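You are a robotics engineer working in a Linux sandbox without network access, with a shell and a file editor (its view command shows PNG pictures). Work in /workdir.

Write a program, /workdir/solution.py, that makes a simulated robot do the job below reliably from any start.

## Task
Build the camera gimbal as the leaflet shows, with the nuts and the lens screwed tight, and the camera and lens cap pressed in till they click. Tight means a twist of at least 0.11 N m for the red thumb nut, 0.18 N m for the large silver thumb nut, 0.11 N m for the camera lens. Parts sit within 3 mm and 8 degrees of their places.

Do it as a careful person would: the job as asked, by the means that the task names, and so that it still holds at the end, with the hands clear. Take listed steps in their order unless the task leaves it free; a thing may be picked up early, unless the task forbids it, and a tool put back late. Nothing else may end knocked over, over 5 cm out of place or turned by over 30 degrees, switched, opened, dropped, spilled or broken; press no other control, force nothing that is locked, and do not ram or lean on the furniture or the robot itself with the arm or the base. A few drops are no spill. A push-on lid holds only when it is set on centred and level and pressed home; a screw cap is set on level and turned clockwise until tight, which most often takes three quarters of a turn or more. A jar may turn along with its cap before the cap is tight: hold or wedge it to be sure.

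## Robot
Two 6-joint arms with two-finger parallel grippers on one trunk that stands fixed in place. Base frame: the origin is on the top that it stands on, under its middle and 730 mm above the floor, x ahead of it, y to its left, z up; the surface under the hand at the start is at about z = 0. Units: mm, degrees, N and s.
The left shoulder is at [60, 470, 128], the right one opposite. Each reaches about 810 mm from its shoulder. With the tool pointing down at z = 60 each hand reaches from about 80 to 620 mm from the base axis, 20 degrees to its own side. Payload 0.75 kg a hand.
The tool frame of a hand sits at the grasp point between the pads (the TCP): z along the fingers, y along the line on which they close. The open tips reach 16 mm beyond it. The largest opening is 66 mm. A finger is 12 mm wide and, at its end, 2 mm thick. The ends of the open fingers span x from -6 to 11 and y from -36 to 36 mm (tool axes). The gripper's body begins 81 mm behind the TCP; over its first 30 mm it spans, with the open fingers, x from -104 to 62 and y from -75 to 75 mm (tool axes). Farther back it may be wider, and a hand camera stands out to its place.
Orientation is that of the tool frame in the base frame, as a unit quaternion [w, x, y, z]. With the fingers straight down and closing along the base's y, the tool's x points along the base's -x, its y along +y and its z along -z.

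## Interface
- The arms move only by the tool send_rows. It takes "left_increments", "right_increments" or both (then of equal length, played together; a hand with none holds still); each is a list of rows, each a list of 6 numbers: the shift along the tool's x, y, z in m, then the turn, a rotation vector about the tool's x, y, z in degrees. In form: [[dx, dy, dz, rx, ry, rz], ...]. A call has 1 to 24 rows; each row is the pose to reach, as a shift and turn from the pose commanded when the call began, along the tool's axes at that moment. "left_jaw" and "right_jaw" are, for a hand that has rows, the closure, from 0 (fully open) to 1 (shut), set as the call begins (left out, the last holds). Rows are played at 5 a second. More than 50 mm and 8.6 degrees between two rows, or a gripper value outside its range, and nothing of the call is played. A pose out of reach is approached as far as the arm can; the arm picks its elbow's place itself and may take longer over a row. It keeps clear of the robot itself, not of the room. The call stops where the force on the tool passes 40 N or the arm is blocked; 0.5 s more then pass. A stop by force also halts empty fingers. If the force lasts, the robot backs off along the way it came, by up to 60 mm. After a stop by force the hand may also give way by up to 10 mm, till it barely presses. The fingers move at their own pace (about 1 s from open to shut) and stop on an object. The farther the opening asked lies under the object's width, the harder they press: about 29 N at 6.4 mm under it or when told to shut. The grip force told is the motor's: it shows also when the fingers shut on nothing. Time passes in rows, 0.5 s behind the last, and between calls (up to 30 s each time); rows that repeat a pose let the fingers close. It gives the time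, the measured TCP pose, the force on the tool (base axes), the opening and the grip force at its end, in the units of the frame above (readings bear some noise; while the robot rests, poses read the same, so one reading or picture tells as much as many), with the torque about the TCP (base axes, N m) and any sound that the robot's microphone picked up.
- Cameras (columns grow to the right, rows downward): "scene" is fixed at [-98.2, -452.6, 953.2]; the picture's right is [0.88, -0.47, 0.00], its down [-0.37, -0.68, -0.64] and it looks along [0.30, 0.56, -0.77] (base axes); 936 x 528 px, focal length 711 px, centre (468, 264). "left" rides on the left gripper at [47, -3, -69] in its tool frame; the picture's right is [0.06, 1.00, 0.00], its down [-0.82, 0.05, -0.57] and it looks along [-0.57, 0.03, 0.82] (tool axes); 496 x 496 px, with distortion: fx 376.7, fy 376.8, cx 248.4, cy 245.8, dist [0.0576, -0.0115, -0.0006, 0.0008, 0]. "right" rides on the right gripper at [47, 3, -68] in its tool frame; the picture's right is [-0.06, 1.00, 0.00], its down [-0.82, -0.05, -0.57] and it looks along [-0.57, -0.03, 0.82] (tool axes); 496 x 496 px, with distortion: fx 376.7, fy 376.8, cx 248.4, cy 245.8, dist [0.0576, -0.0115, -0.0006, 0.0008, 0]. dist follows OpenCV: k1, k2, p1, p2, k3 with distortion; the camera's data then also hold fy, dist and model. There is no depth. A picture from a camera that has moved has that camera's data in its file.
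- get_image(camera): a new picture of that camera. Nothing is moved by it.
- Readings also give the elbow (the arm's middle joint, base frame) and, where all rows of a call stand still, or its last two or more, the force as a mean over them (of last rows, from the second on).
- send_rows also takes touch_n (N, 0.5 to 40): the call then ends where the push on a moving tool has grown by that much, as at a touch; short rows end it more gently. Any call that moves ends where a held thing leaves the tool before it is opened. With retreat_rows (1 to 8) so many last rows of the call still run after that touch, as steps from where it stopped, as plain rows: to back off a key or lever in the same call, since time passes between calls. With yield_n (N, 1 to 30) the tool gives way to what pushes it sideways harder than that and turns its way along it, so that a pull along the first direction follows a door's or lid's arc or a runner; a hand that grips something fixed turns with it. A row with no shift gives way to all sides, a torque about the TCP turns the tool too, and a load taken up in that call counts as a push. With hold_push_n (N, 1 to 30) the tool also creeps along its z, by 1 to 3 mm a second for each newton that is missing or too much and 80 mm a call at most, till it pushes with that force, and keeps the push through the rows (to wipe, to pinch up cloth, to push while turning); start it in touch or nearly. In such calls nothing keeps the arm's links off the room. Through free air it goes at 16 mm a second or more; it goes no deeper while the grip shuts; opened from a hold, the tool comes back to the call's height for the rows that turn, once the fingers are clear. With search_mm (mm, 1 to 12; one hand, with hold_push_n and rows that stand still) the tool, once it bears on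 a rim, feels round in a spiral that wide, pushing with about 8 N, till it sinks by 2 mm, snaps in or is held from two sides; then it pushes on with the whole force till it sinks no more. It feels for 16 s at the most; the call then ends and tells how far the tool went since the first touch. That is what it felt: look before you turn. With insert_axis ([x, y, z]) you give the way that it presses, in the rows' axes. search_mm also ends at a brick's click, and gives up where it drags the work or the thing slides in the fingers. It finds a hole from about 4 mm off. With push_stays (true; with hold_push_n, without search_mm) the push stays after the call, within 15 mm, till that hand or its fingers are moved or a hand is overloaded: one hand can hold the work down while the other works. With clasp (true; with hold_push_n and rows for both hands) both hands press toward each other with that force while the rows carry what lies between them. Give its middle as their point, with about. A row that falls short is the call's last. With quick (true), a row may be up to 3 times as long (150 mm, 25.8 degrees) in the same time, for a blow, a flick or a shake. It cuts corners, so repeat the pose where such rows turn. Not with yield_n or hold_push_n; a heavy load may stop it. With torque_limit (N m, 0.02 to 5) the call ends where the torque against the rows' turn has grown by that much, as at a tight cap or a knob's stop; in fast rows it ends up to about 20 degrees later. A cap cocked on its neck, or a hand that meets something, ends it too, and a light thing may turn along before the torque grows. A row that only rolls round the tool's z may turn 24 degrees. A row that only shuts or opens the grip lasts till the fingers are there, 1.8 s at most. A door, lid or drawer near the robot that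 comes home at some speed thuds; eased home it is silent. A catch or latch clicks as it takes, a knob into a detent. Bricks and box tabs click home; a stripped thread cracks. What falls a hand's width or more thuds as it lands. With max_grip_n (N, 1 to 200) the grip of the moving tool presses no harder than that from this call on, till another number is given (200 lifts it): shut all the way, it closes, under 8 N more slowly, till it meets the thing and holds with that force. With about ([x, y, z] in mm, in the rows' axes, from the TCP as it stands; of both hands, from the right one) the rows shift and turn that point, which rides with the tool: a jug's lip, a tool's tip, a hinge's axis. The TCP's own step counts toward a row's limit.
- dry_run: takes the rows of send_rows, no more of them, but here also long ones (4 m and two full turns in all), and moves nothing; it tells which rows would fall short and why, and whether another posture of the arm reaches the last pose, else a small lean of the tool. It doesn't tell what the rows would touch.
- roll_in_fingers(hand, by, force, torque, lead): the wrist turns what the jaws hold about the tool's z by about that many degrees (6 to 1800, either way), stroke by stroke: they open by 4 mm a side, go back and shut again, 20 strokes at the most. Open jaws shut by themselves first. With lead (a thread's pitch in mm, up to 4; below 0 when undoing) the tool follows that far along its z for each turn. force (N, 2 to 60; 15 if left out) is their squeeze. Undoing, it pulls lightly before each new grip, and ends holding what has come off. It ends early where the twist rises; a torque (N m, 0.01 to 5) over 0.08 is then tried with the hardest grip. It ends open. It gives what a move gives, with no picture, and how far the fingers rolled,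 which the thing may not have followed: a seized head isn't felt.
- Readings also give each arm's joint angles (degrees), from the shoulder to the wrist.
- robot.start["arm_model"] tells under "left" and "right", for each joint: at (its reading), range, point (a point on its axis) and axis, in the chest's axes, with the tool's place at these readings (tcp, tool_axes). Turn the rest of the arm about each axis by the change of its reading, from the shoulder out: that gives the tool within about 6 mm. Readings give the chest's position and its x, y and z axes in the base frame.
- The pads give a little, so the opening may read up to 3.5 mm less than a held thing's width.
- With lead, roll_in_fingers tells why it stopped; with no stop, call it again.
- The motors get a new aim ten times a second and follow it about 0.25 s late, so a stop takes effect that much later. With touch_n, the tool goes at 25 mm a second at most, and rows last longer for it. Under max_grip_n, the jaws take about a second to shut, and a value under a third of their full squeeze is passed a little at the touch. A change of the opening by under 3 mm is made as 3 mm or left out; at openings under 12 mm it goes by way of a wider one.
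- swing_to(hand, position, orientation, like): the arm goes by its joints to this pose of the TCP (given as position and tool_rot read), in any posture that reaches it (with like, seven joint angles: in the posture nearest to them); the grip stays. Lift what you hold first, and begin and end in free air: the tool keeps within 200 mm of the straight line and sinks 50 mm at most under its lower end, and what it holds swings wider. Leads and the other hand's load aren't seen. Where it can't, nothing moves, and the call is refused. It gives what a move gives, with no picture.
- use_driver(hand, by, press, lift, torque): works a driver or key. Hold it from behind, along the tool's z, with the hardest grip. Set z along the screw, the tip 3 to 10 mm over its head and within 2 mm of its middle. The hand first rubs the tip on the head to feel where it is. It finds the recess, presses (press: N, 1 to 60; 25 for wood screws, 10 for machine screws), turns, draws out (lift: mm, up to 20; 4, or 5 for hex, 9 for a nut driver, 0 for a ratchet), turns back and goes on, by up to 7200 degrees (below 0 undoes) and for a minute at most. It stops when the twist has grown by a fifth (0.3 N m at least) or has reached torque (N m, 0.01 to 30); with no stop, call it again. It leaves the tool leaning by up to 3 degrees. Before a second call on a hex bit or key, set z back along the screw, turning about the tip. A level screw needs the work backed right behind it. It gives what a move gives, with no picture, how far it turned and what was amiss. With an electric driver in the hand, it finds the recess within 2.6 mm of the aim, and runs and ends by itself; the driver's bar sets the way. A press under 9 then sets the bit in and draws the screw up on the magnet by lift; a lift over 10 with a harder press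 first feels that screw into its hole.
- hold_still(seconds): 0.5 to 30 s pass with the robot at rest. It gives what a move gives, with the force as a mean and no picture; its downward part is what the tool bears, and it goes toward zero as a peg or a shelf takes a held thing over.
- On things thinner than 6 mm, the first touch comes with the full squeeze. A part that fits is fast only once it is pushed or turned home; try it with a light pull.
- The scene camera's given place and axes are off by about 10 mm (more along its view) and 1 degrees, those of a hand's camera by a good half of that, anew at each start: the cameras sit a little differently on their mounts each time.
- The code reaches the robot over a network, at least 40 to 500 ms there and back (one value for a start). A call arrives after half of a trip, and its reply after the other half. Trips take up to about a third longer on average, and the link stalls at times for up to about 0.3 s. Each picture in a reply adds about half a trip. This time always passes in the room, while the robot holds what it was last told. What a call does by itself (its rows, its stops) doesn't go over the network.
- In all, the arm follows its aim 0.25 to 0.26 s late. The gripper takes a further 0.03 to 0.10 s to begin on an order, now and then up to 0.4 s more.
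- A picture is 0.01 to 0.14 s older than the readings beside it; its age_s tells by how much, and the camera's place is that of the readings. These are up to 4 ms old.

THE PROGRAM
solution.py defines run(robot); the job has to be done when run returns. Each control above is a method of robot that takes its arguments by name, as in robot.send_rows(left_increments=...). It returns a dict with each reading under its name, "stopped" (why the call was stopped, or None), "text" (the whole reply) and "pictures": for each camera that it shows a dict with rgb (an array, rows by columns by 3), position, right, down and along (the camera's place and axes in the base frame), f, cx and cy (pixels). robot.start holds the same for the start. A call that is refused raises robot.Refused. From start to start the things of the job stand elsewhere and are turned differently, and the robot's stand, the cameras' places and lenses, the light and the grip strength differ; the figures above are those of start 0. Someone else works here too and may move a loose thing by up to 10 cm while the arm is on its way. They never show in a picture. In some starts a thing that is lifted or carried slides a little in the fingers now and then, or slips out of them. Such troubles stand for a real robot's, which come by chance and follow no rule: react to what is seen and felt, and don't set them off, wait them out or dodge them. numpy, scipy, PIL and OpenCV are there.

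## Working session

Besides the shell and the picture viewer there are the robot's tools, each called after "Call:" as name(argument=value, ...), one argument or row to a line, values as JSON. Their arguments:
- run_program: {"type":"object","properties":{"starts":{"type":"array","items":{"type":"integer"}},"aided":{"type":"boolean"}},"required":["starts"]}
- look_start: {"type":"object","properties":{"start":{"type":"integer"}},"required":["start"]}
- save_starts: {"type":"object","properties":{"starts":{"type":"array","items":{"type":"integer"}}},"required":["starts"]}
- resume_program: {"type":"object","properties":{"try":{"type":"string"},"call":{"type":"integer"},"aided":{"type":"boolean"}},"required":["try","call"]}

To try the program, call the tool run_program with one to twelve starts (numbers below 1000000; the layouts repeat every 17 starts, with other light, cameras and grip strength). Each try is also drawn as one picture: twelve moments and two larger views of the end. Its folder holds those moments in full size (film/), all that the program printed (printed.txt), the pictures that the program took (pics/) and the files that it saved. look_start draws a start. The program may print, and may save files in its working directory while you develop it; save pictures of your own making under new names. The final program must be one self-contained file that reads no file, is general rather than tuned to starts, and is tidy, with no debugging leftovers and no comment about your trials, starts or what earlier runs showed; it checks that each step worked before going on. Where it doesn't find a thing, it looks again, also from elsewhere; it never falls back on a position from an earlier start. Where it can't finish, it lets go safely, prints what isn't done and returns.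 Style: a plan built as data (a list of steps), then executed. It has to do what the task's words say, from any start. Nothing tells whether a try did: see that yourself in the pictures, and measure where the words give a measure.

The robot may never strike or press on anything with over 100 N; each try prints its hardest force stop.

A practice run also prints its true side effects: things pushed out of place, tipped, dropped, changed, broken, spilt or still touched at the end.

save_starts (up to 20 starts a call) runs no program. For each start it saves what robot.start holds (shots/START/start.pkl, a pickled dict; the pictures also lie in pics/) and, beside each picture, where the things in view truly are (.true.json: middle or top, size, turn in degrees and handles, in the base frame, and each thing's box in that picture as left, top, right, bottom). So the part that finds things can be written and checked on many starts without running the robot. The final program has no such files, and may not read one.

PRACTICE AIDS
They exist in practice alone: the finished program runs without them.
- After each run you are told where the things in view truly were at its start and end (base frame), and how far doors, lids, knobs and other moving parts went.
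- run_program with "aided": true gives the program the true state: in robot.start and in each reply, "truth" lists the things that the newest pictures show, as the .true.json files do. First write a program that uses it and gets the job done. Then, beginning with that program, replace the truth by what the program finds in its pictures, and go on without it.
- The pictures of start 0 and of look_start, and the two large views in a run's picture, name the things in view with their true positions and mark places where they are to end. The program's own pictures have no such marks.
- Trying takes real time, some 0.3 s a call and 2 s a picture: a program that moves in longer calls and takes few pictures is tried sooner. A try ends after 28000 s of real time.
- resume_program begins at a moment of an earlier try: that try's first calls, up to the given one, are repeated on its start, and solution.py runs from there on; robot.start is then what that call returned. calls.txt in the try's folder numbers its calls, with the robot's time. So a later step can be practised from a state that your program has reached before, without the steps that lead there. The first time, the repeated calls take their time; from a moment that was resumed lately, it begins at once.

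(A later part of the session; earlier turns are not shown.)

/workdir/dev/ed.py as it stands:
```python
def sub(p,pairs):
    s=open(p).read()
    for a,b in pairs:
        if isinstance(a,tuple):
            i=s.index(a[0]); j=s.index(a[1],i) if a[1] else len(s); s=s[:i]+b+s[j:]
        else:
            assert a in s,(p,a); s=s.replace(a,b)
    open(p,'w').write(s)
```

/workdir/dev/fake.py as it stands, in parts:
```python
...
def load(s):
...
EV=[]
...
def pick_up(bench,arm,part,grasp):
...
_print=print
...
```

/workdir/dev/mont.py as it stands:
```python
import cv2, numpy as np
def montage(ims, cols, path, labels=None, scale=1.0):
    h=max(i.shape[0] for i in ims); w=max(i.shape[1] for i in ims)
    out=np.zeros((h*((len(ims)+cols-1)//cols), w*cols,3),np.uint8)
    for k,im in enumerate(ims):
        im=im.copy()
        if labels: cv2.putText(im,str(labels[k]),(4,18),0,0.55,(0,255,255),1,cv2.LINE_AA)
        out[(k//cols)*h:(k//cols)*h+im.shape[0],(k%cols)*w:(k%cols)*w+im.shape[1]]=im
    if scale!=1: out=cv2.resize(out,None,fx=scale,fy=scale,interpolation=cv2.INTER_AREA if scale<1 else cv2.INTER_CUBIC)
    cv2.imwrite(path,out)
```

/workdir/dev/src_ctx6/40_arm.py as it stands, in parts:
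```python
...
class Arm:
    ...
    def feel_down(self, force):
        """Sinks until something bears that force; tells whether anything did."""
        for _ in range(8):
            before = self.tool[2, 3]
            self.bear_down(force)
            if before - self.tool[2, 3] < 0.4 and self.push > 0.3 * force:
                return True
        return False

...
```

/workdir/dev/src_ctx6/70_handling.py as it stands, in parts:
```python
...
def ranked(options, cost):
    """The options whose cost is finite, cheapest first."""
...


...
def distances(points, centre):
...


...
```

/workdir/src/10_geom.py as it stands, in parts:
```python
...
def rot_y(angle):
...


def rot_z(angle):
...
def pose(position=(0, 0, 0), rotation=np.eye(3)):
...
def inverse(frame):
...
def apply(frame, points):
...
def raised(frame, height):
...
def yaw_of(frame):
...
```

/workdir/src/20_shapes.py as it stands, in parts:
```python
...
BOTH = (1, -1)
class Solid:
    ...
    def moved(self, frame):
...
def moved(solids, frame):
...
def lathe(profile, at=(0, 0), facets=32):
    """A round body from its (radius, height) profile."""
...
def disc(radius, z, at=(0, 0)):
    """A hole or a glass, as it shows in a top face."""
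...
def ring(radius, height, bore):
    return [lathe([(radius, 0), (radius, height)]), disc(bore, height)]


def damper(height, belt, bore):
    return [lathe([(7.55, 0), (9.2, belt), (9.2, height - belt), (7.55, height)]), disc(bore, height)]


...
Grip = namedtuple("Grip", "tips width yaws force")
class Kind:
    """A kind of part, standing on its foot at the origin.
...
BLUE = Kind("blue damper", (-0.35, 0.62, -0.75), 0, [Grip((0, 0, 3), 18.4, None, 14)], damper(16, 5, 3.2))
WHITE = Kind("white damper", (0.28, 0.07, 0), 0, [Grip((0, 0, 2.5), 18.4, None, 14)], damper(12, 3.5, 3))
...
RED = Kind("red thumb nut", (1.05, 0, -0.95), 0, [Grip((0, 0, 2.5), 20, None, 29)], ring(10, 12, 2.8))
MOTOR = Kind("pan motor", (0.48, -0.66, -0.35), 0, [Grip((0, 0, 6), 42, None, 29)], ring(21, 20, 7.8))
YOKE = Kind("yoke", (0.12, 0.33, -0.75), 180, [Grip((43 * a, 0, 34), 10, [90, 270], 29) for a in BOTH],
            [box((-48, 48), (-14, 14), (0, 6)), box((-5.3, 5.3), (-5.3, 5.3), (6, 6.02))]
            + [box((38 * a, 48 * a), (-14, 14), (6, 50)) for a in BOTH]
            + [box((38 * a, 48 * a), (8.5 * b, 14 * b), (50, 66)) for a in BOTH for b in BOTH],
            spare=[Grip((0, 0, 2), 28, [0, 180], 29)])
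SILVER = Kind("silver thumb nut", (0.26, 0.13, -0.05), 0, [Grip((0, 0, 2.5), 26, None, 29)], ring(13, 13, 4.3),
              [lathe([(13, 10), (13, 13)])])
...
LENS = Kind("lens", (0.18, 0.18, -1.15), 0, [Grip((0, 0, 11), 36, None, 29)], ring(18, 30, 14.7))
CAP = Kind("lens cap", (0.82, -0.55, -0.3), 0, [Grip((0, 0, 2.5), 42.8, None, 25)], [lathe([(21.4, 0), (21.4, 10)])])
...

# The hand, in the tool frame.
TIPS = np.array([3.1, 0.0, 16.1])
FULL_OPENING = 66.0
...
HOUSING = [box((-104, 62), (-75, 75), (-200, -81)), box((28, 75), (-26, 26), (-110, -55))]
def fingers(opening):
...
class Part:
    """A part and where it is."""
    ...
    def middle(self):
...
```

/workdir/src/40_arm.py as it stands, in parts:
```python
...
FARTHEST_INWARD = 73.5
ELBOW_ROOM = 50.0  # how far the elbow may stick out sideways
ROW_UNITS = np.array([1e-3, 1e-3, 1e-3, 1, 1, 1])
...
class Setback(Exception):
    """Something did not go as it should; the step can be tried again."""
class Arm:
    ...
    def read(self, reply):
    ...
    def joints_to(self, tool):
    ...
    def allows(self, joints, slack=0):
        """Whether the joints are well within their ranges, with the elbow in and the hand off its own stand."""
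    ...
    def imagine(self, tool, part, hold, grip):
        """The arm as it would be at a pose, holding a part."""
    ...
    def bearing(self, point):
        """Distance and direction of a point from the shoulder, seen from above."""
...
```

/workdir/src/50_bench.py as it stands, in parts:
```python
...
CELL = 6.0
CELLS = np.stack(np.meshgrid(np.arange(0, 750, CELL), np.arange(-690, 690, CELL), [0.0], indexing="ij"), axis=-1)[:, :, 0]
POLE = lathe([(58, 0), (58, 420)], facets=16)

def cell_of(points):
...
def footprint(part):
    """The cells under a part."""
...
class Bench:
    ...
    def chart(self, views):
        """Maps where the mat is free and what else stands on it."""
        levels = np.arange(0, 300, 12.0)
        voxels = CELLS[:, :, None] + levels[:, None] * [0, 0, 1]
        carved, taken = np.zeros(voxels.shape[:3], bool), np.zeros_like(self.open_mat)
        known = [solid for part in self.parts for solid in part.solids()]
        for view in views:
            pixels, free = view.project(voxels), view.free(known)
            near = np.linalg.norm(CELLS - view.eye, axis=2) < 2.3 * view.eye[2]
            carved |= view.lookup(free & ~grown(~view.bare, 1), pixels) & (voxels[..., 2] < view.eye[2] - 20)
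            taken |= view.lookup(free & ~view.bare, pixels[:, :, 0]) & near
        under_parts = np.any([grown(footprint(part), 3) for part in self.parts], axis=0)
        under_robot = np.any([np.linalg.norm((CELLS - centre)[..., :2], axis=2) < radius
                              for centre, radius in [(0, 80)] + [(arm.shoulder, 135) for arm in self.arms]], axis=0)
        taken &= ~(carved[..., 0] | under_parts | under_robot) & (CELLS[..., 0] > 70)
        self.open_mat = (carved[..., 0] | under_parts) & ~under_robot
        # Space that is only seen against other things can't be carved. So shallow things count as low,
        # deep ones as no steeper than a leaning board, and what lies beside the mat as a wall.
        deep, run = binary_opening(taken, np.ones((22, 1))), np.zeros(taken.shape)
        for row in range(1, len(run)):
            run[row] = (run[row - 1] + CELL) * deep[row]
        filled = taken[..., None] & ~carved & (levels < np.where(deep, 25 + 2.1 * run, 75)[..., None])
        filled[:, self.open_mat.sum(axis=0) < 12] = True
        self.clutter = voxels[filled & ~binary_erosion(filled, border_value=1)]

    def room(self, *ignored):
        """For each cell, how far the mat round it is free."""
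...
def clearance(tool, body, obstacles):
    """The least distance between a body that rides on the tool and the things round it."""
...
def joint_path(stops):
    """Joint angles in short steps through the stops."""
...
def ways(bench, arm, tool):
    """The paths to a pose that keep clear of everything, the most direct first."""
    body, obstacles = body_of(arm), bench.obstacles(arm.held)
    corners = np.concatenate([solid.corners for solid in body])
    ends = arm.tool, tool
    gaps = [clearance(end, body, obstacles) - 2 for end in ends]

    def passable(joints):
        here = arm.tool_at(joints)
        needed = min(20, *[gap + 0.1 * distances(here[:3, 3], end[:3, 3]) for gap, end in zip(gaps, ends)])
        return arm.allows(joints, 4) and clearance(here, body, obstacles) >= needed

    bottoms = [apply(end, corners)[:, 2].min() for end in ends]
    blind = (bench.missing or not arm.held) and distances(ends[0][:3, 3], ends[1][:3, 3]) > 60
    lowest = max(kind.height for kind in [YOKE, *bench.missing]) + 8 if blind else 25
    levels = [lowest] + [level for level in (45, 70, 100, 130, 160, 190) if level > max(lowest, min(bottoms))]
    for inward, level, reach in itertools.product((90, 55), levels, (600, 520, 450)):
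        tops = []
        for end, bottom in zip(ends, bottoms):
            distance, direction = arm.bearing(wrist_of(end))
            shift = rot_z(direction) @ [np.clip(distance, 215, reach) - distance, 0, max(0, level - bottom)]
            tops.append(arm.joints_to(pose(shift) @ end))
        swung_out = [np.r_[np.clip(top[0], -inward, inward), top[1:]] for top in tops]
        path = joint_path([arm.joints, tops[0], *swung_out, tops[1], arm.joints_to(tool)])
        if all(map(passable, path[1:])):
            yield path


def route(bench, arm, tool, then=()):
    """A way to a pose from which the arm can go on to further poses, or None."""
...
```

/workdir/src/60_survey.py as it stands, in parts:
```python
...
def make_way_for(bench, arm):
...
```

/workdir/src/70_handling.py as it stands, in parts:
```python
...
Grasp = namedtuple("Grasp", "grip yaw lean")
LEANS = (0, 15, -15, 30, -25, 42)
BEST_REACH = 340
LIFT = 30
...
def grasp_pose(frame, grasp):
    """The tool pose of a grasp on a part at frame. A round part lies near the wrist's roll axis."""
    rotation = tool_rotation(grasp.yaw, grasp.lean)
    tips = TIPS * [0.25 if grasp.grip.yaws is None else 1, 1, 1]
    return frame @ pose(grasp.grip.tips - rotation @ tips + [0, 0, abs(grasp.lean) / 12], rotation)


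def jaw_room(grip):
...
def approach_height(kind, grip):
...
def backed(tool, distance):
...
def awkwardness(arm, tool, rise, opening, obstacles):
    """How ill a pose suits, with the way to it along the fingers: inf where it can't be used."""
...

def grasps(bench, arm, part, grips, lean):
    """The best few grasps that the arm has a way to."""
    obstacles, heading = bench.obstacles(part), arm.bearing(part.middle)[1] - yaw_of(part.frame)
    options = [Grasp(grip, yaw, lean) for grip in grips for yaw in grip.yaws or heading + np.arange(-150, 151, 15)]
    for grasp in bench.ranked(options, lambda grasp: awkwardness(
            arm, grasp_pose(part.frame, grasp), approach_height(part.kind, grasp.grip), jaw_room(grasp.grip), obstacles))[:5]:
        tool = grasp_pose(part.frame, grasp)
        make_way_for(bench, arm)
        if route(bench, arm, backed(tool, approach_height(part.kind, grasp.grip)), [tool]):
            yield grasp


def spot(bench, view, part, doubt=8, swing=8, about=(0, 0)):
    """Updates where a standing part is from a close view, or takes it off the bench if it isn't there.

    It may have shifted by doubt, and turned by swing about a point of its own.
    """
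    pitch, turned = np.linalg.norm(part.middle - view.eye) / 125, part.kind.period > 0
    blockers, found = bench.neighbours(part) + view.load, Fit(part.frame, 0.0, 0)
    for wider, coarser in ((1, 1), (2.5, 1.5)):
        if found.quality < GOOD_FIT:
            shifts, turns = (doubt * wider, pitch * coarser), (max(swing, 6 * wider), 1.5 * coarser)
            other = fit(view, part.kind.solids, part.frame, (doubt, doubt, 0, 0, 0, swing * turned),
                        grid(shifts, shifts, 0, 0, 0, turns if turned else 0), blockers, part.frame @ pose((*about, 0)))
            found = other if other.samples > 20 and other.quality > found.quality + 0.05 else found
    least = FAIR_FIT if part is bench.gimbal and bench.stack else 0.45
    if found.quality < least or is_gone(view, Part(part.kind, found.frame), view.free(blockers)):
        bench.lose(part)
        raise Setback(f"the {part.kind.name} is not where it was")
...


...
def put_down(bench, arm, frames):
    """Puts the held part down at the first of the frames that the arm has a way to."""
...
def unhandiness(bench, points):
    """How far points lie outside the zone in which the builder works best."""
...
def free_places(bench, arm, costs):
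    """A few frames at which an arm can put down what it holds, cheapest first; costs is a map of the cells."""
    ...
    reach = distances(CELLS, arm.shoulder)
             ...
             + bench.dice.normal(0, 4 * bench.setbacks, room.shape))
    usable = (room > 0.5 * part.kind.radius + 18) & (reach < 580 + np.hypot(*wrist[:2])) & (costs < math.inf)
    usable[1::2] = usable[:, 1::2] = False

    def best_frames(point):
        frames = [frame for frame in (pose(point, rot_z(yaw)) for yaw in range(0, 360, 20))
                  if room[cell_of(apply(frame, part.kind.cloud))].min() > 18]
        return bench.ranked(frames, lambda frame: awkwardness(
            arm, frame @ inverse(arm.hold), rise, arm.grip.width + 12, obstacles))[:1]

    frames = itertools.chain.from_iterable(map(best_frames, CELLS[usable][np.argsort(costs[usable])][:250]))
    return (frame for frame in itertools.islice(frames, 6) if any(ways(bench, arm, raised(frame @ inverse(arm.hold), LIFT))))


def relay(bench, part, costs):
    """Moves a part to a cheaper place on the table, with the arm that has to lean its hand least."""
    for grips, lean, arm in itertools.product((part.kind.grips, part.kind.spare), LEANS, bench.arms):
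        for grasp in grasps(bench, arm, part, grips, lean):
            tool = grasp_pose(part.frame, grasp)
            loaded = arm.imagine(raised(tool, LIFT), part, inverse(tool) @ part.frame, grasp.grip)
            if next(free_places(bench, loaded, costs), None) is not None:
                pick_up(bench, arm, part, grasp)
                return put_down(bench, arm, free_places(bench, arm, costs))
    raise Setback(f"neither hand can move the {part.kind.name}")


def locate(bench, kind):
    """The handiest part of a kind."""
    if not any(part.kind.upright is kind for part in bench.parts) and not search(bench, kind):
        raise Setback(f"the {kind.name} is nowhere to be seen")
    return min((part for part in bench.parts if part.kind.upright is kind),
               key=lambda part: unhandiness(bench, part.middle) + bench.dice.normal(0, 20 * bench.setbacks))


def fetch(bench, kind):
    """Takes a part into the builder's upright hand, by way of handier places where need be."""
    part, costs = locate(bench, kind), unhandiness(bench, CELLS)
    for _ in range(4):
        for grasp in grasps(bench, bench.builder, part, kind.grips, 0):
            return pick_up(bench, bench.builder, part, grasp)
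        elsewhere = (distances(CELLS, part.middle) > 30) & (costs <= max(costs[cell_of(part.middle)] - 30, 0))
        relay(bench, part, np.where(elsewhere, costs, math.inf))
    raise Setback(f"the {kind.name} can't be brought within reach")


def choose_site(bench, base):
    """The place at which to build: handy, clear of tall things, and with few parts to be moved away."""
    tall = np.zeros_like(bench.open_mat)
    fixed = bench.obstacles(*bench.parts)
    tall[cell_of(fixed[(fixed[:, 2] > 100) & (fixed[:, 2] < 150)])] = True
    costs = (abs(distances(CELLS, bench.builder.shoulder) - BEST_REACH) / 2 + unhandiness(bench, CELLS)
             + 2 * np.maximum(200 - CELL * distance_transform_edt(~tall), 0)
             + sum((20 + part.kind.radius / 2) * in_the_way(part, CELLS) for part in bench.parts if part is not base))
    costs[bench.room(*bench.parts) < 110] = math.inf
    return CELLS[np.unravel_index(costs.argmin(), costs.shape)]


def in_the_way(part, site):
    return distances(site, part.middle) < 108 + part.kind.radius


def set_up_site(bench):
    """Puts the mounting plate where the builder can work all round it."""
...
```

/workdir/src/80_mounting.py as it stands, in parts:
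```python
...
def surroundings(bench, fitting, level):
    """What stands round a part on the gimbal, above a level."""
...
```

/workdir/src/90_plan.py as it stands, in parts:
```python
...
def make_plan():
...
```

View /workdir/view/a.png

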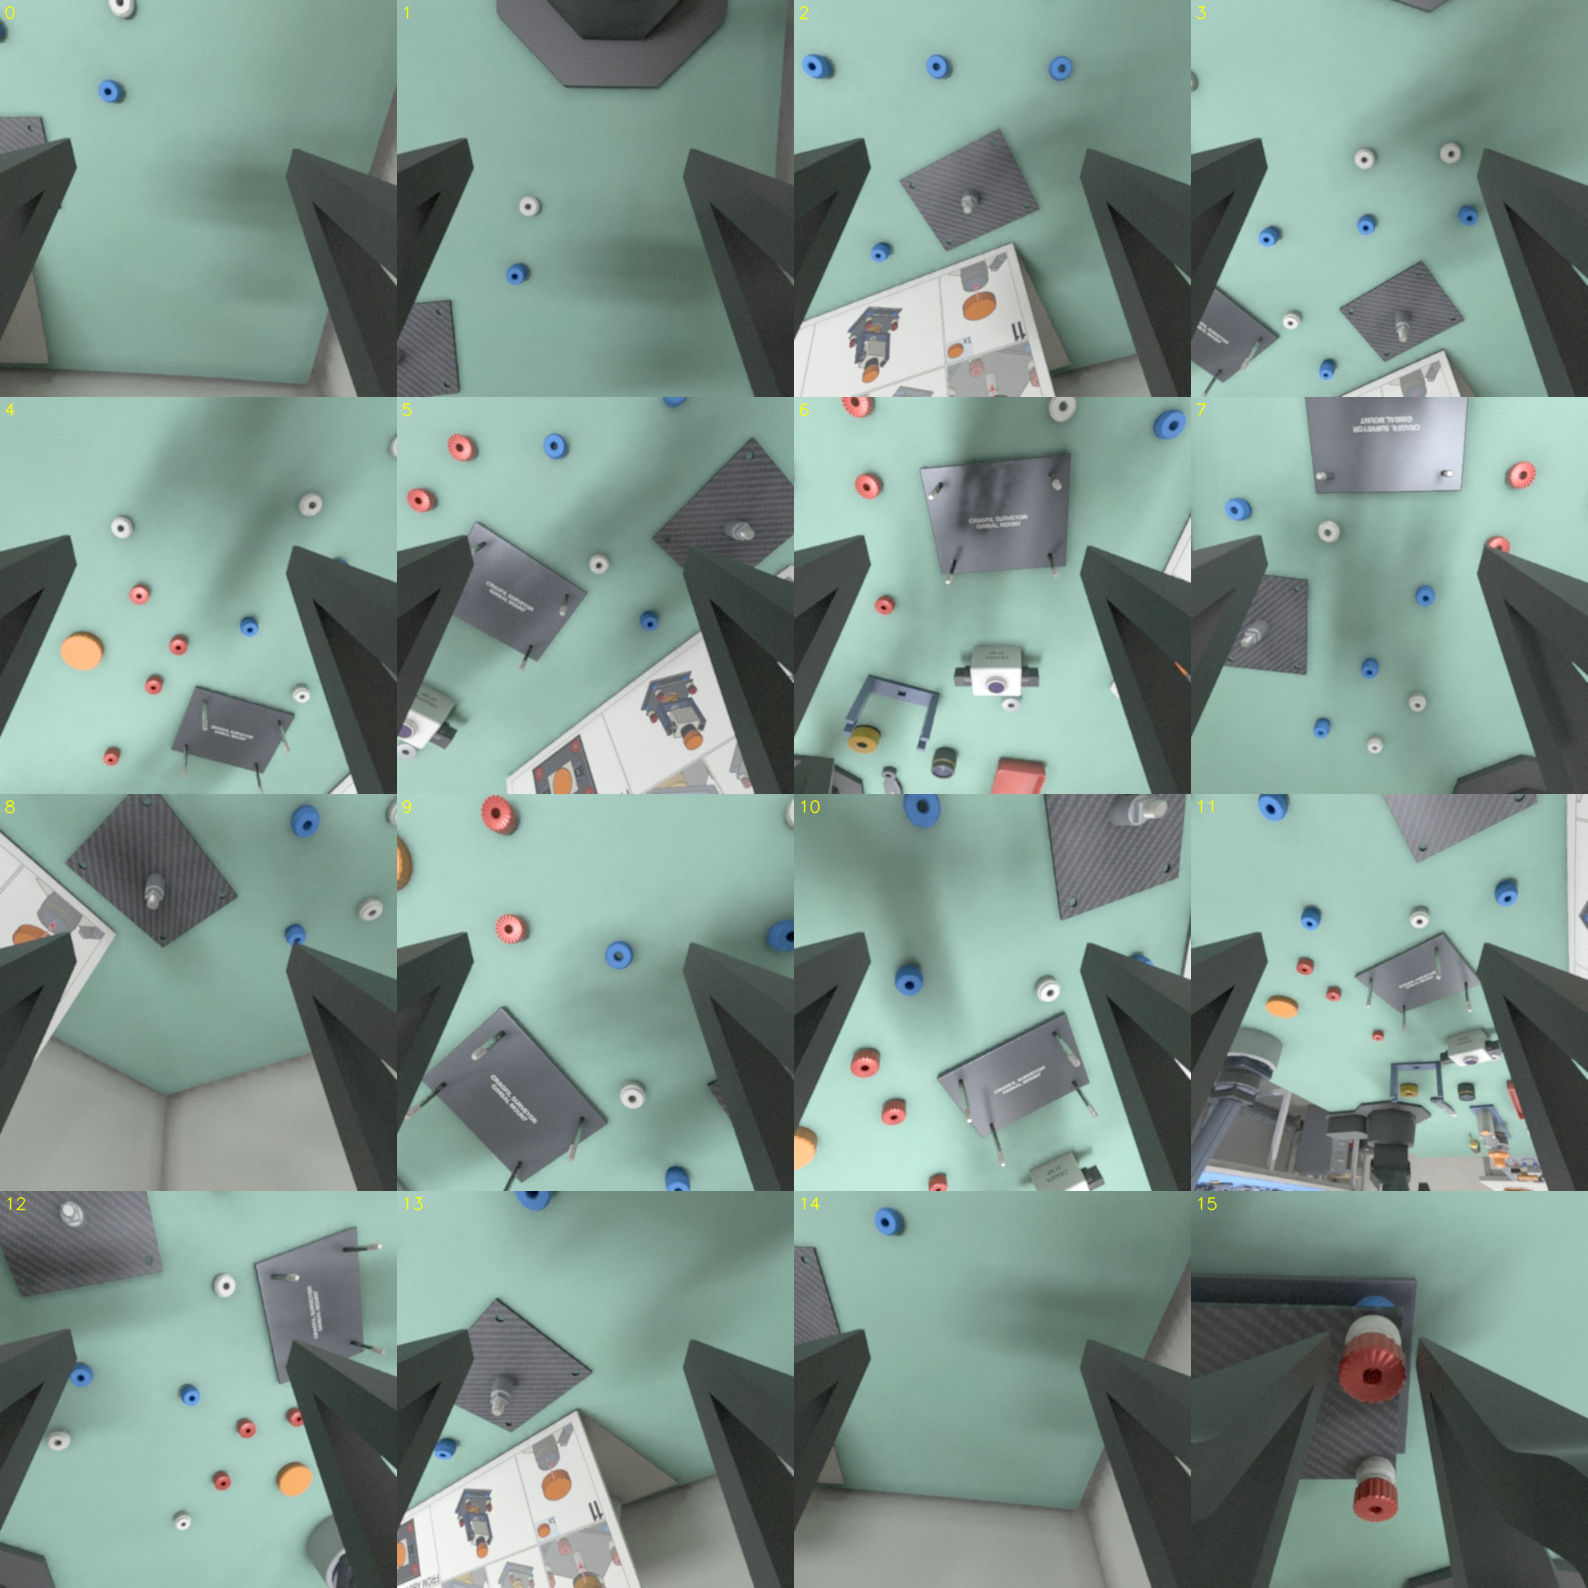

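```bash
cd /workdir; cat > /tmp/p.py <<'E'
import sys; sys.path.insert(0,'dev')
from ed import sub
sub('src/50_bench.py',[
('POLE = lathe([(58, 0), (58, 420)], facets=16)','POLE = lathe([(58, 0), (58, 60), (42, 120), (42, 420)], facets=16)'),
('for inward, level, reach in itertools.product((90, 55), levels, (600, 520, 450)):','for sector, level, reach in itertools.product(((-180, 180), (25, 55)), levels, (600, 520, 450)):'),
('''        swung_out = [np.r_[np.clip(top[0], -inward, inward), top[1:]] for top in tops]
        path = joint_path([arm.joints, tops[0], *swung_out, tops[1], arm.joints_to(tool)])''',
'''        in_the_open = [np.r_[-arm.sign * np.clip(-arm.sign * top[0], *sector), top[1:]] for top in tops]
        path = joint_path([arm.joints, tops[0], *in_the_open, tops[1], arm.joints_to(tool)])''')])
sub('src/70_handling.py',[
('''             + 2 * np.maximum(200 - CELL * distance_transform_edt(~tall), 0)
''','''             + 3 * np.maximum(220 - CELL * distance_transform_edt(~tall), 0) + 3 * np.maximum(270 - CELLS[..., 0], 0)
''')])
E
python3 /tmp/p.py; (python3 dev/fake.py 0 1 2 3 4 5 6 > /tmp/f1.txt 2>&1 &  python3 dev/fake.py 7 8 9 10 11 12 > /tmp/f2.txt 2>&1; wait); cut -c1-400 /tmp/f1.txt /tmp/f2.txt
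```

```text
0 OK 15s [264. 210.] 28 whiL-25 redR panL15 yokR silR42 camR lenR lenR
1 OK 48s [276. 150.] 32 whiL15 redL15 panR15 yokR silR camR lenR lenL15
2 FAIL 53s [264.  90.] 30 bluL15 bluL30 whiL15 redL15 redL15 panR yokR-15 yokL15 silR camL15 lenR put on the lens cap: neither hand can move the lens cap put on the lens cap: neither hand can move the lens cap put on the lens cap: neither hand can move the lens cap
3 OK 32s [324. 366.] 30 bluR15 bluR whiL15 whiL30 redL15 yokR silR camR lenR lenL15
4 OK 28s [384. 366.] 31 bluL15 whiL15 redL15 panR-15 yokR silR camR15 lenR-15 lenR
5 OK 52s [264. 210.] 35 bluL15 bluL30 bluR15 whiL-25 whiL15 whiR redL15 panR yokR silR camR lenR30 lenR
6 OK 23s [336. 354.] 32 bluL15 whiL15 whiR whiR redR panR yokR30 silR lenR lenR
7 OK 32s [372. 366.] 34 bluL15 bluL-25 bluR15 whiL15 whiL15 redL15 redL-15 panR15 panL15 yokR camR lenR lenR15
8 FAIL 13s [312. 366.] 18 mouR bluL-15 bluR put on the red thumb nut 2: no room for the hand to fit the red thumb nut 2 put on the red thumb nut 2: no room for the hand to fit the red thumb nut 2 put on the red thumb nut 2: no room for the hand to fit the red thumb nut 2
9 OK 27s [336. 390.] 27 bluL15 bluL-15 silR lenR lenR
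10 OK 65s [264. 198.] 32 bluL15 whiL15 whiL15 redL30 redR panL30 yokR-15 camR lenR
11 OK 42s [324. 426.] 30 bluL15 bluL-15 redL30 panR15 yokL30 silR15 lenR lenR15
12 OK 26s [396. 414.] 27 redL15 silR30 camR lenR lenR
```

```bash
cd /workdir; cat > /tmp/p.py <<'E'
import sys; sys.path.insert(0,'dev')
from ed import sub
sub('src/70_handling.py',[
('''    return distances(site, part.middle) < 108 + part.kind.radius
''','''    """Whether a part lies on a site, or so far back that a leaning hand needs the site to get at it."""
    behind = max(0, 180 - part.middle[0])
    return min(distances(site, part.middle), distances(site, part.middle + [1.3 * behind, 0, 0]) - behind / 2) < 108 + part.kind.radius
'''.replace('return min(distances(site, part.middle), distances(site, part.middle + [1.3 * behind, 0, 0]) - behind / 2) < 108 + part.kind.radius','return distances(site, part.middle + [behind, 0, 0]) < 108 + part.kind.radius + 0.8 * behind')),
(''' + 3 * np.maximum(270 - CELLS[..., 0], 0)''',''' + 2 * np.maximum(250 - CELLS[..., 0], 0)''')])
E
python3 /tmp/p.py; cat > /tmp/d.py <<'E'
__name__='x'
exec(open('/workdir/dev/fake.py').read())
b=load(int(sys.argv[1]))
for step in make_plan()[1:]:
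    try: step.action(b,*step.arguments)
    except Setback as e:
        _print(step.text,e,b.gimbal.frame[:2,3]); f=step.arguments[0]; arm=b.builder
        seat,obs=b.gimbal.frame@pose((*f.at,f.rest)),surroundings(b,f,f.rest)
        for yaw in range(0,360,30):
            t=seat@pose(rotation=rot_z(yaw))@inverse(arm.hold); _print(t[:3,3],arm.joints_to(t),arm.joints_to(backed(t,50)),arm.allows(arm.joints_to(t)),arm.allows(arm.joints_to(backed(t,50))),clearance(t,fingers(32)+HOUSING,obs))
        break
E
python3 /tmp/d.py 8
```

```text
put on the red thumb nut 2 no room for the hand to fit the red thumb nut 2 [312. 366.]
[252.9 364.1  61.1] [-28.8 -16.2 141.1  -0.   55.  158.5] [-28.8 -21.8 135.   -0.   66.9 158.5] True False 34.53037853868554
[252.9 363.7  61.1] [-28.9 -16.1 141.1  -0.   55.  128.4] [-28.9 -21.8 134.9  -0.   66.8 128.4] True False 36.255006639655576
[253.2 363.4  61.1] [-28.9 -16.  141.   -0.   55.   98.4] [-28.9 -21.7 134.9  -0.   66.8  98.4] True False 22.29985967031359
[253.5 363.2  61.1] [-28.9 -16.  140.9  -0.   55.   68.4] [-28.9 -21.6 134.8  -0.   66.8  68.4] True False 26.98310432266034
[253.9 363.3  61.1] [-28.8 -15.9 140.9  -0.   55.   38.5] [-28.8 -21.6 134.8  -0.   66.8  38.5] True False 24.243906554514602
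[254.2 363.5  61.1] [-28.7 -15.9 140.9  -0.   55.    8.6] [-28.7 -21.5 134.7  -0.   66.8   8.6] True False 31.686666612091177
[254.4 363.9  61.1] [-28.6 -15.9 140.9   0.   55.  -21.3] [-28.6 -21.5 134.7   0.   66.8 -21.3] True False 37.173266833834276
[254.3 364.3  61.1] [-28.5 -15.9 140.9   0.   55.  -51.3] [-28.5 -21.6 134.8   0.   66.8 -51.3] True False 36.25500663965564
[254.1 364.6  61.1] [-28.5 -16.  141.    0.   55.  -81.2] [-28.5 -21.7 134.8   0.   66.8 -81.2] True False 23.38089759777278
[253.7 364.8  61.1] [ -28.5  -16.1  141.     0.    55.  -111.2] [ -28.5  -21.7  134.9    0.    66.8 -111.2] True False 26.98310432266034
[253.3 364.7  61.1] [ -28.6  -16.1  141.1    0.    55.  -141.3] [ -28.6  -21.8  135.     0.    66.9 -141.3] True False 24.243906554514602
[253.  364.5  61.1] [ -28.7  -16.2  141.1    0.    55.  -171.4] [ -28.7  -21.8  135.     0.    66.9 -171.4] False False 30.283027672958678
```

```bash
cd /workdir; cat > /tmp/d.py <<'E'
__name__='x'
exec(open('/workdir/dev/fake.py').read())
ims=[]
for s in range(13):
    b=load(s); ys=CELLS[0,:,1][b.open_mat.sum(axis=0)>=12]; 
    H=np.zeros(CELLS.shape[:2]); np.maximum.at(H,cell_of(b.clutter),b.clutter[:,2]+12)
    im=cv2.applyColorMap((H*255/300).astype(np.uint8),cv2.COLORMAP_JET); im[H==0]=0; im[b.open_mat]=(60,110,60)
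    for p in b.parts: im[footprint(p)]=255
    site=choose_site(b,b.gimbal); i,j=cell_of(site); cv2.circle(im,(int(j),int(i)),13,(0,255,255),1)
    _print(s,ys.min(),ys.max(),site,b.builder.bearing(site),sum(in_the_way(p,site) for p in b.parts if p is not b.gimbal))
    ims.append(cv2.resize(im[::-1,::-1],None,fx=2.2,fy=2.2,interpolation=cv2.INTER_NEAREST))
sys.path.insert(0,'dev')
from mont import montage
montage(ims[1:],3,'view/a.png',[str(i) for i in range(1,13)])
E
python3 /tmp/d.py
```

```text
0 -690.0 624.0 [264. 198.   0.] (340.12003763377425, -53.10314914926988) 0
1 -690.0 624.0 [342. 408.   0.] (288.83284093052856, -12.39540683375846) 3
2 -690.0 576.0 [342. 360.   0.] (302.8445971121162, -21.277934283549527) 3
3 -690.0 576.0 [336. 366.   0.] (294.85048753563217, -20.653842779380394) 0
4 -690.0 576.0 [378. 366.   0.] (334.6694040392698, -18.104701837613934) 2
5 -690.0 576.0 [348. 360.   0.] (308.19865346883006, -20.91071227014727) 1
6 -690.0 582.0 [336. 354.   0.] (299.38603841862766, -22.796521467942608) 2
7 -690.0 576.0 [372. 366.   0.] (328.87687665751145, -18.43494882292201) 1
8 -690.0 576.0 [312. 360.   0.] (274.96181553081146, -23.581651144849886) 1
9 -690.0 684.0 [336. 390.   0.] (287.42863462083943, -16.139803773515723) 2
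10 -690.0 678.0 [264. 198.   0.] (340.1600211665092, -53.150314881367734) 5
11 -690.0 684.0 [324. 426.   0.] (267.65800940752735, -9.48343729073034) 2
12 -690.0 630.0 [396. 408.   0.] (341.67235767618075, -10.45483507775349) 2
```

View /workdir/view/a.png

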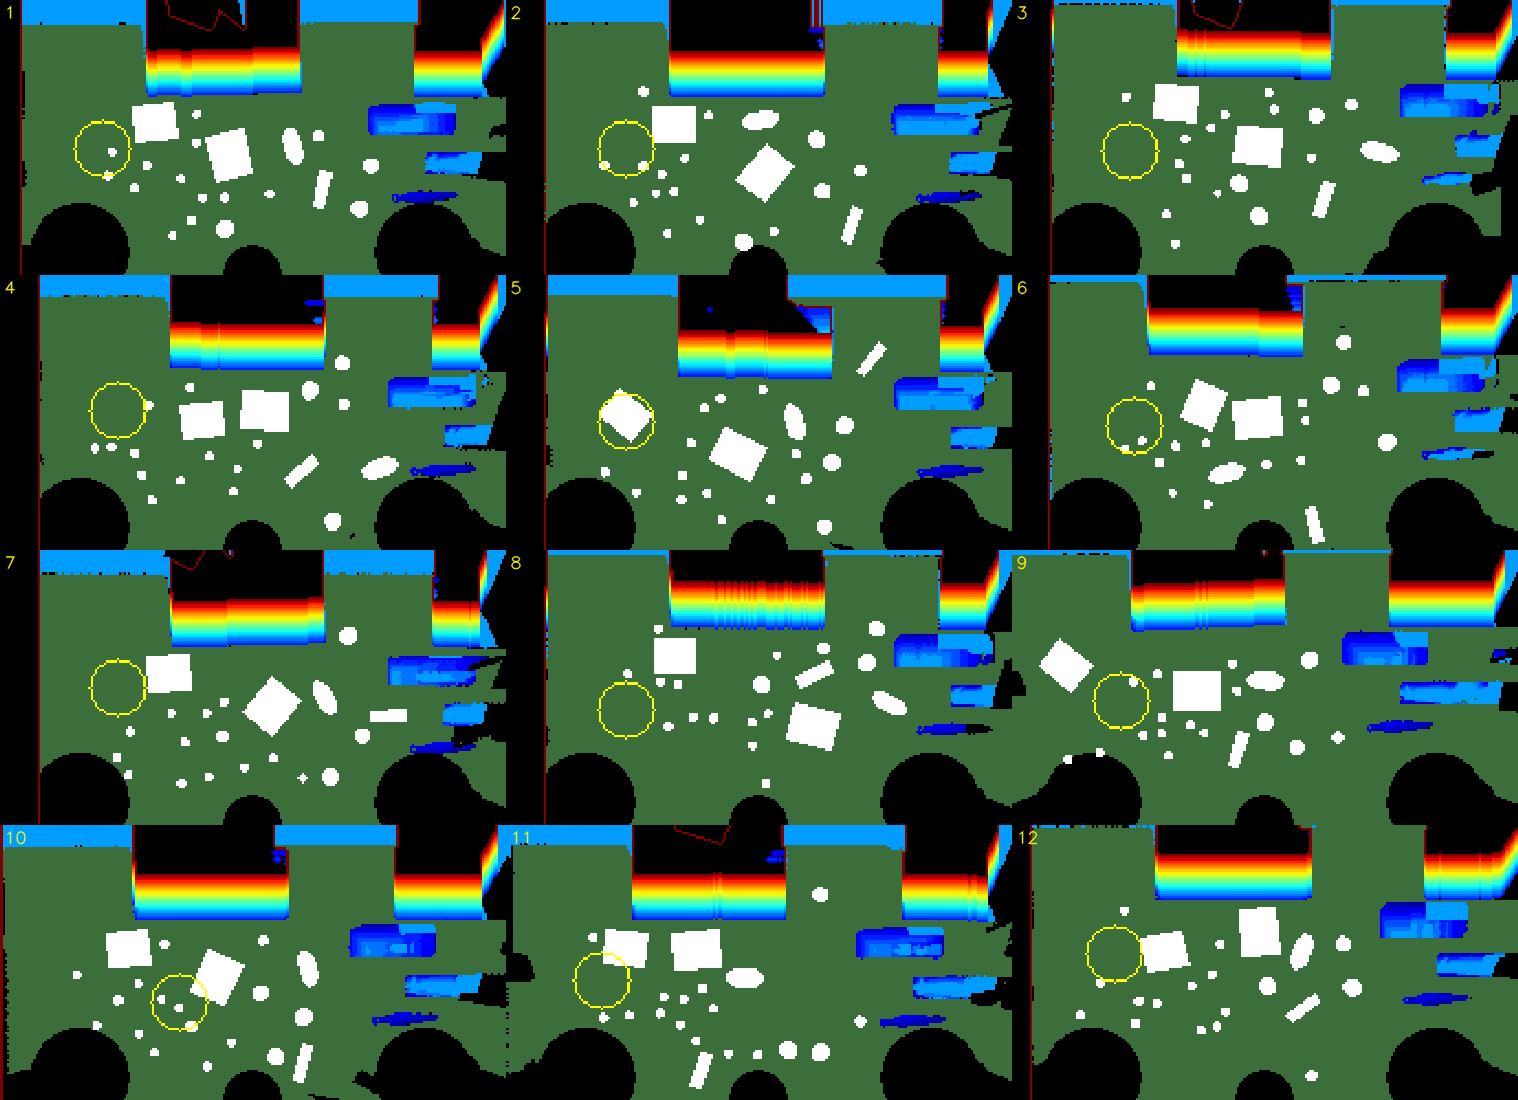

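```bash
cd /workdir; cat > /tmp/p.py <<'E'
import sys; sys.path.insert(0,'dev')
from ed import sub
sub('src/70_handling.py',[
(('    costs = (abs(distances(CELLS, bench.builder.shoulder)','    costs[bench.room('),'''    reach, headroom = distances(CELLS, bench.builder.shoulder), CELL * distance_transform_edt(~tall)
    costs = (abs(reach - BEST_REACH) / 2 + unhandiness(bench, CELLS)
             + 3 * sum(np.maximum(short, 0) for short in (315 - reach, 215 - headroom, 250 - CELLS[..., 0]))
             + sum((20 + part.kind.radius / 2) * in_the_way(part, CELLS) for part in bench.parts if part is not base))
''')])
sub('src/40_arm.py',[('ELBOW_ROOM = 50.0','ELBOW_ROOM = 65.0')])
sub('src/50_bench.py',[('''        filled[:, self.open_mat.sum(axis=0) < 12] = True
''','''        filled[:, self.open_mat.sum(axis=0) < 12] = filled[(self.open_mat.sum(axis=1) < 12) & (CELLS[:, 0, 0] > 300)] = True
''')])
E
python3 /tmp/p.py;  (python3 dev/fake.py 0 1 2 3 4 5 6 > /tmp/f1.txt 2>&1 &  python3 dev/fake.py 7 8 9 10 11 12 > /tmp/f2.txt 2>&1; wait); cut -c1-400 /tmp/f1.txt /tmp/f2.txt
```

```text
0 OK 21s [264. 198.] 28 whiL-25 redR panL15 yokR silR42 camR lenR lenR
1 OK 47s [384. 426.] 30 floL-15 whiL15 redL15 panR15 yokR silR camR lenR lenL15
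2 OK 36s [396. 390.] 33 bluL15 bluL30 whiL15 redL15 redL15 panR yokR-15 silR camL15 lenR lenL42
3 OK 32s [372. 342.] 31 bluR15 bluR whiL15 whiL15 redL15 yokR silR camR lenR lenL15
4 OK 43s [384. 366.] 31 bluL15 whiL15 redL15 panR-15 yokR silR camR15 lenR-15 lenR
5 OK 46s [360. 366.] 34 bluL15 bluL30 bluR15 whiL-15 whiL15 whiR redL15 panR yokR silR camR lenR30 lenR
6 OK 35s [360. 342.] 33 bluL15 whiL15 whiR whiR redR panR yokR30 silR lenR lenR
7 OK 39s [372. 366.] 34 bluL15 bluL-25 bluR15 whiL15 whiL15 redL15 redL-15 panR15 panL15 yokR camR lenR lenR15
8 OK 34s [264. 198.] 32 mouR bluL-15 bluR redL30 yokR silR camR lenR lenR
9 OK 22s [360. 222.] 27 bluL-15 silR lenR lenR
10 OK 38s [324. 174.] 31 redL30 bluL15 whiL15 whiL15 redR panL30 yokR-15 camR lenR
11 OK 42s [372. 486.] 29 bluL-15 redL30 panR15 yokL30 silR lenR lenR15
12 OK 26s [384. 390.] 27 redL15 silR30 camR lenR lenR
```

```bash
cd /workdir; cat > /tmp/p.py <<'E'
import sys; sys.path.insert(0,'dev')
from ed import sub
sub('src/20_shapes.py',[
('''    return [lathe([(radius, 0), (radius, height)]), disc(bore, height)]''','''    return [lathe([(radius, 0), (radius, height)]), disc(bore, height), disc(bore, -0.02)]'''),
('''(7.55, height)]), disc(bore, height)]''','''(7.55, height)]),
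            disc(bore, height), disc(bore, -0.02)]'''),
('''
# The hand, in the tool frame.''','''
TURNING_LEAN = 42


def laid_down(kind, rotation):
    """The pose in which a part that is turned so rests on the table at the origin."""
    corners = kind.hull.corners @ rotation.T
    return pose(-(corners.min(axis=0) + corners.max(axis=0) * [1, 1, 0]) / [2, 2, 1], rotation)


def toppled(kind, period, grips, tint=None, yaw=0):
    """Adds the posture that a kind has when it has fallen over toward x.

    The hand undoes that fall by changing its lean; tumble is the frame that then gets put on the table.
    """
    rotation = rot_y(90) @ rot_z(yaw)
    spare = [grip._replace(yaws=[180]) for grip in grips if period == 360]
    other = Kind(kind.name, tint or kind.tint, period, grips, moved(kind.solids, laid_down(kind, rotation)), spare=spare)
    other.upright, other.righted = kind.upright, kind
    other.tumble = inverse(laid_down(other, rotation.T @ rot_y(90 - 2 * TURNING_LEAN)))
    kind.upright.postures.append(other)
    return other


def on_its_side(kind, period):
    grip = kind.grips[0]
    return toppled(kind, period, [grip._replace(tips=(0, 0, kind.radius - 4.5), yaws=list(range(0, 360, period)))])


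for reversible in (BLUE, WHITE, RED, SILVER):
    on_its_side(reversible, 180)
for one_way in (MOTOR, LENS, CAP):
    toppled(on_its_side(one_way, 360), 0, one_way.grips)
toppled(YOKE, 360, [Grip((-5, 43 * a, 9.5), 10, [0], 29) for a in BOTH], yaw=90)

# The hand, in the tool frame.''')])
sub('src/70_handling.py',[
('''    return frame @ pose(grasp.grip.tips - rotation @ tips + [0, 0, abs(grasp.lean) / 12], rotation)''',
'''    shift = rot_z(grasp.yaw) @ [grasp.lean / 20, 0, abs(grasp.lean) / 12]
    return frame @ pose(grasp.grip.tips - rotation @ tips + shift, rotation)'''),
(('def relay(bench','def locate(bench'),'''def relay(bench, part, costs):
    """Moves a part to a cheaper place on the table, with the arm that has to lean its hand least."""
    for grips, lean, arm in itertools.product((part.kind.grips, part.kind.spare), LEANS, bench.arms):
        for grasp in grasps(bench, arm, part, grips, lean):
            if carry(bench, arm, part, grasp, costs, part.kind, np.eye(4)):
                return
    raise Setback(f"neither hand can move the {part.kind.name}")


def carry(bench, arm, part, grasp, costs, posture, tumble):
    """Takes a part and puts it down in a posture, if there is a place for it; tells whether there was."""
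    tool, before = grasp_pose(part.frame, grasp), part.kind
    loaded = arm.imagine(raised(tool, LIFT), part, inverse(tool) @ part.frame @ tumble, grasp.grip)
    part.kind = posture
    possible = next(free_places(bench, loaded, costs), None) is not None
    part.kind = before
    if possible:
        pick_up(bench, arm, part, grasp)
        part.kind, arm.hold = posture, arm.hold @ tumble
        put_down(bench, arm, free_places(bench, arm, costs))
    return possible


def turn_over(bench, part):
    """Gives a toppled part a quarter turn toward upright or, with no room for that, moves it into the open."""
    roomy = -bench.room(part)
    for arm in bench.arms:
        for grasp in grasps(bench, arm, part, part.kind.grips, -TURNING_LEAN):
            tumble = pose(rotation=rot_z(grasp.yaw)) @ part.kind.tumble
            if carry(bench, arm, part, grasp, unhandiness(bench, CELLS) / 3 + roomy, part.kind.righted, tumble):
                return
    relay(bench, part, np.where(distances(CELLS, part.middle) > 30, unhandiness(bench, CELLS) / 3 + roomy, math.inf))


'''),
('''    for _ in range(4):
        for grasp in grasps(bench, bench.builder, part, kind.grips, 0):''','''    for _ in range(8):
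        if part.kind is not kind:
            turn_over(bench, part)
            continue
        for grasp in grasps(bench, bench.builder, part, kind.grips, 0):''')])
E
python3 /tmp/p.py; cat > /tmp/d.py <<'E'
__name__='x'
exec(open('/workdir/dev/fake.py').read())
rng=np.random.default_rng(int(sys.argv[1]))
for s in map(int,sys.argv[1:]):
    b=load(s); set_up_site(b)
    for k in (BLUE,WHITE,RED,MOTOR,YOKE,SILVER,LENS,CAP):
        p=locate(b,k); p.kind=k.postures[-1]; p.frame=p.frame@pose(rotation=rot_z(rng.uniform(0,360))); EV.clear(); t=time.process_time()
        try:
            for _ in range(8):
                if p.kind is not k: turn_over(b,p)
            _print(s,k.name,p.kind is k,EV,p.frame[:3,3],'%.0fs'%(time.process_time()-t))
        except Setback as e: _print(s,k.name,e,EV)
E
python3 /tmp/d.py 1 5 > /tmp/f1.txt 2>&1 & python3 /tmp/d.py 7 10 >/tmp/f2.txt 2>&1; wait; cut -c1-200 /tmp/f1.txt /tmp/f2.txt
```

```text
1 blue damper True ['bluL-42'] [396. 258.   0.] 2s
1 white damper True ['whiL', 'whiL', 'whiR-42'] [324.  18.   0.] 4s
1 red thumb nut True ['redL-42'] [312. 162.   0.] 2s
1 pan motor True ['panR15', 'panL-42', 'panL', 'panL-42'] [228. 150.   0.] 6s
1 yoke True ['yokR', 'yokR', 'yokR-42'] [ 132. -186.    0.] 1s
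1 silver thumb nut True ['silR-42'] [252.  18.   0.] 2s
1 lens False ['lenR-42', 'lenR15', 'lenR15', 'lenR15', 'lenR15', 'lenR15', 'lenR15', 'lenR15'] [180.  18.   0.] 42s
1 lens cap True ['lenL15', 'lenL-42', 'lenL', 'lenL-42'] [444. 330.   0.] 5s
5 blue damper True ['bluL15', 'bluL', 'bluR-42'] [252.  30.   0.] 5s
5 white damper True ['whiL', 'whiL-42'] [204. 126.   0.] 2s
5 red thumb nut False ['redL', 'redL', 'redL', 'redL', 'redL', 'redL', 'redL', 'redL'] [288. 198.   0.] 3s
5 pan motor True ['panR-42', 'panR30', 'panL', 'panL-42'] [228. 270.   0.] 8s
5 yoke False ['yokR', 'yokR', 'yokR', 'yokR', 'yokR', 'yokR', 'yokR', 'yokR'] [180.  30.   0.] 9s
5 silver thumb nut True ['silR', 'silL', 'silL', 'silR-42'] [348.  -6.   0.] 10s
5 lens False ['lenR-42', 'lenR', 'lenR', 'lenR', 'lenR', 'lenR', 'lenR', 'lenR'] [ 156. -174.    0.] 5s
5 lens cap False ['lenR-42', 'lenR', 'lenR', 'lenR', 'lenR', 'lenR', 'lenR', 'lenR'] [ 324. -258.    0.] 3s
7 blue damper False ['bluL', 'bluL', 'bluL', 'bluL', 'bluL', 'bluL', 'bluL', 'bluL'] [348. 210.   0.] 8s
7 white damper False ['whiL', 'whiL', 'whiL', 'whiL', 'whiL', 'whiL', 'whiL', 'whiL'] [564. 390.   0.] 12s
7 red thumb nut True ['redL', 'redL-42'] [420. 246.   0.] 5s
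7 pan motor True ['panR-42', 'panL', 'panL', 'panL-42'] [492. 486.   0.] 19s
7 yoke True ['yokR-15', 'yokL-42'] [288. -18.   0.] 2s
7 silver thumb nut False ['silL', 'silL', 'silL', 'silL', 'silL', 'silL', 'silL', 'silL'] [216. 102.   0.] 4s
7 lens True ['lenR-42', 'lenR15', 'lenL-42'] [396. 138.   0.] 6s
7 lens cap False ['lenR15', 'lenL', 'lenL', 'lenL-42', 'lenL30', 'lenL15', 'lenL', 'lenL'] [336. 498.   0.] 10s
10 blue damper False ['bluL', 'bluL', 'bluL', 'bluL', 'bluL', 'bluL', 'bluL', 'bluL'] [528. 522.   0.] 9s
10 white damper False ['whiL', 'whiL', 'whiL', 'whiL', 'whiL', 'whiL', 'whiL', 'whiL'] [216. 246.   0.] 16s
10 red thumb nut True ['redL', 'redL', 'redL-42'] [240.  66.   0.] 14s
10 pan motor True ['panL-42', 'panL42', 'panL', 'panL', 'panL-42'] [ 84. 162.   0.] 21s
10 yoke neither hand can move the yoke []
10 silver thumb nut True ['silL', 'silL', 'silL-42'] [180. 174.   0.] 12s
10 lens True ['lenL', 'lenL-42', 'lenL', 'lenL', 'lenL-42'] [432. 486.   0.] 12s
10 lens cap True ['lenL-42', 'lenL30', 'lenL', 'lenL-42'] [540. 414.   0.] 21s
```

```bash
cd /workdir; cat > /tmp/p.py <<'E'
import sys; sys.path.insert(0,'dev')
from ed import sub
sub('src/70_handling.py',[
(('def grasps(bench','def spot(bench'),'''def grasp_options(arm, frame, grips, lean):
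    heading = arm.bearing(frame[:3, 3])[1] - yaw_of(frame)
    return [Grasp(grip, yaw, lean) for grip in grips for yaw in grip.yaws or heading + np.arange(-150, 151, 15)]


def grasp_cost(arm, part, grasp, obstacles):
    return awkwardness(arm, grasp_pose(part.frame, grasp), approach_height(part.kind, grasp.grip), jaw_room(grasp.grip), obstacles)


def grasps(bench, arm, part, grips, lean):
    """The best few grasps that the arm has a way to."""
    obstacles = bench.obstacles(part)
    for grasp in bench.ranked(grasp_options(arm, part.frame, grips, lean), lambda each: grasp_cost(arm, part, each, obstacles))[:5]:
        tool = grasp_pose(part.frame, grasp)
        make_way_for(bench, arm)
        if route(bench, arm, backed(tool, approach_height(part.kind, grasp.grip)), [tool]):
            yield grasp


def can_be_righted(bench, part, obstacles):
    return part.kind is part.kind.upright or any(
        grasp_cost(arm, part, grasp, obstacles) < 12 - ROOMY for arm in bench.arms
        for grasp in grasp_options(arm, part.frame, part.kind.grips, -TURNING_LEAN))


'''.replace('< 12 - ROOMY','< math.inf')),
(('    def best_frames(point)','    return (frame for frame in itertools.islice(frames, 6)'),'''    def best_frames(point):
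        frames = [frame for frame in (pose(point, rot_z(yaw)) for yaw in range(0, 360, 20))
                  if room[cell_of(apply(frame, part.kind.cloud))].min() > 18]
        frames = bench.ranked(frames, lambda frame: awkwardness(
            arm, frame @ inverse(arm.hold), rise, arm.grip.width + 12, obstacles))
        return itertools.islice((frame for frame in frames if can_be_righted(bench, Part(part.kind, frame), obstacles)), 1)

    points = CELLS[usable][np.argsort(costs[usable])]
    frames = itertools.chain.from_iterable(map(best_frames, [*points[:80], *points[80:1200:7]]))
''')])
E
python3 /tmp/p.py; python3 /tmp/d.py 1 5 > /tmp/f1.txt 2>&1 & python3 /tmp/d.py 7 10 >/tmp/f2.txt 2>&1; wait; cut -c1-200 /tmp/f1.txt /tmp/f2.txt
```

```text
1 blue damper True ['bluL-42'] [396. 258.   0.] 2s
1 white damper True ['whiL', 'whiL-42'] [324. 174.   0.] 2s
1 red thumb nut True ['redL-42'] [360.  42.   0.] 1s
1 pan motor True ['panR15', 'panL-42', 'panR-42'] [276.  18.   0.] 5s
1 yoke True ['yokR', 'yokR-42'] [ 132. -186.    0.] 1s
1 silver thumb nut True ['silR-42'] [156.  -6.   0.] 3s
1 lens True ['lenR-42', 'lenR-42'] [ 276. -258.    0.] 8s
1 lens cap True ['lenL-42', 'lenR-42'] [132.  66.   0.] 2s
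5 blue damper True ['bluL15', 'bluL-42'] [264.  42.   0.] 5s
5 white damper True ['whiL', 'whiL-42'] [204. 126.   0.] 2s
5 red thumb nut True ['redL', 'redL-42'] [288. 198.   0.] 2s
5 pan motor True ['panR-42', 'panR-42'] [156.  54.   0.] 14s
5 yoke True ['yokR-15', 'yokR-42'] [216. -30.   0.] 8s
5 silver thumb nut True ['silR', 'silL-42'] [240. 282.   0.] 3s
5 lens True ['lenR-42', 'lenR-42'] [ 156. -210.    0.] 6s
5 lens cap True ['lenR-42', 'lenR-42'] [ 300. -258.    0.] 3s
7 blue damper True ['bluL', 'bluL-42'] [384. 210.   0.] 4s
7 white damper True ['whiL', 'whiL-42'] [552. 450.   0.] 15s
7 red thumb nut True ['redL-42'] [564. 330.   0.] 5s
7 pan motor True ['panR-42', 'panL-42'] [300. 198.   0.] 9s
7 yoke True ['yokR-15', 'yokL-42'] [288. -18.   0.] 1s
7 silver thumb nut True ['silL', 'silL-42'] [216. 114.   0.] 2s
7 lens True ['lenR-42', 'lenR-42'] [396. -66.   0.] 11s
7 lens cap True ['lenR15', 'lenR-42', 'lenR-42'] [108.  66.   0.] 55s
10 blue damper True ['bluL', 'bluL-42'] [492. 534.   0.] 7s
10 white damper True ['whiL', 'whiR-42'] [240.  42.   0.] 4s
10 red thumb nut True ['redL', 'redL-42'] [564. 438.   0.] 5s
10 pan motor True ['panL-42', 'panL-42'] [ 84. 162.   0.] 8s
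10 yoke neither hand can move the yoke []
10 silver thumb nut True ['silL', 'silL-42'] [192. 210.   0.] 3s
10 lens True ['lenL', 'lenL-42', 'lenL-42'] [432. 474.   0.] 11s
10 lens cap True ['lenL-42', 'lenL-42'] [252. 294.   0.] 2s
```

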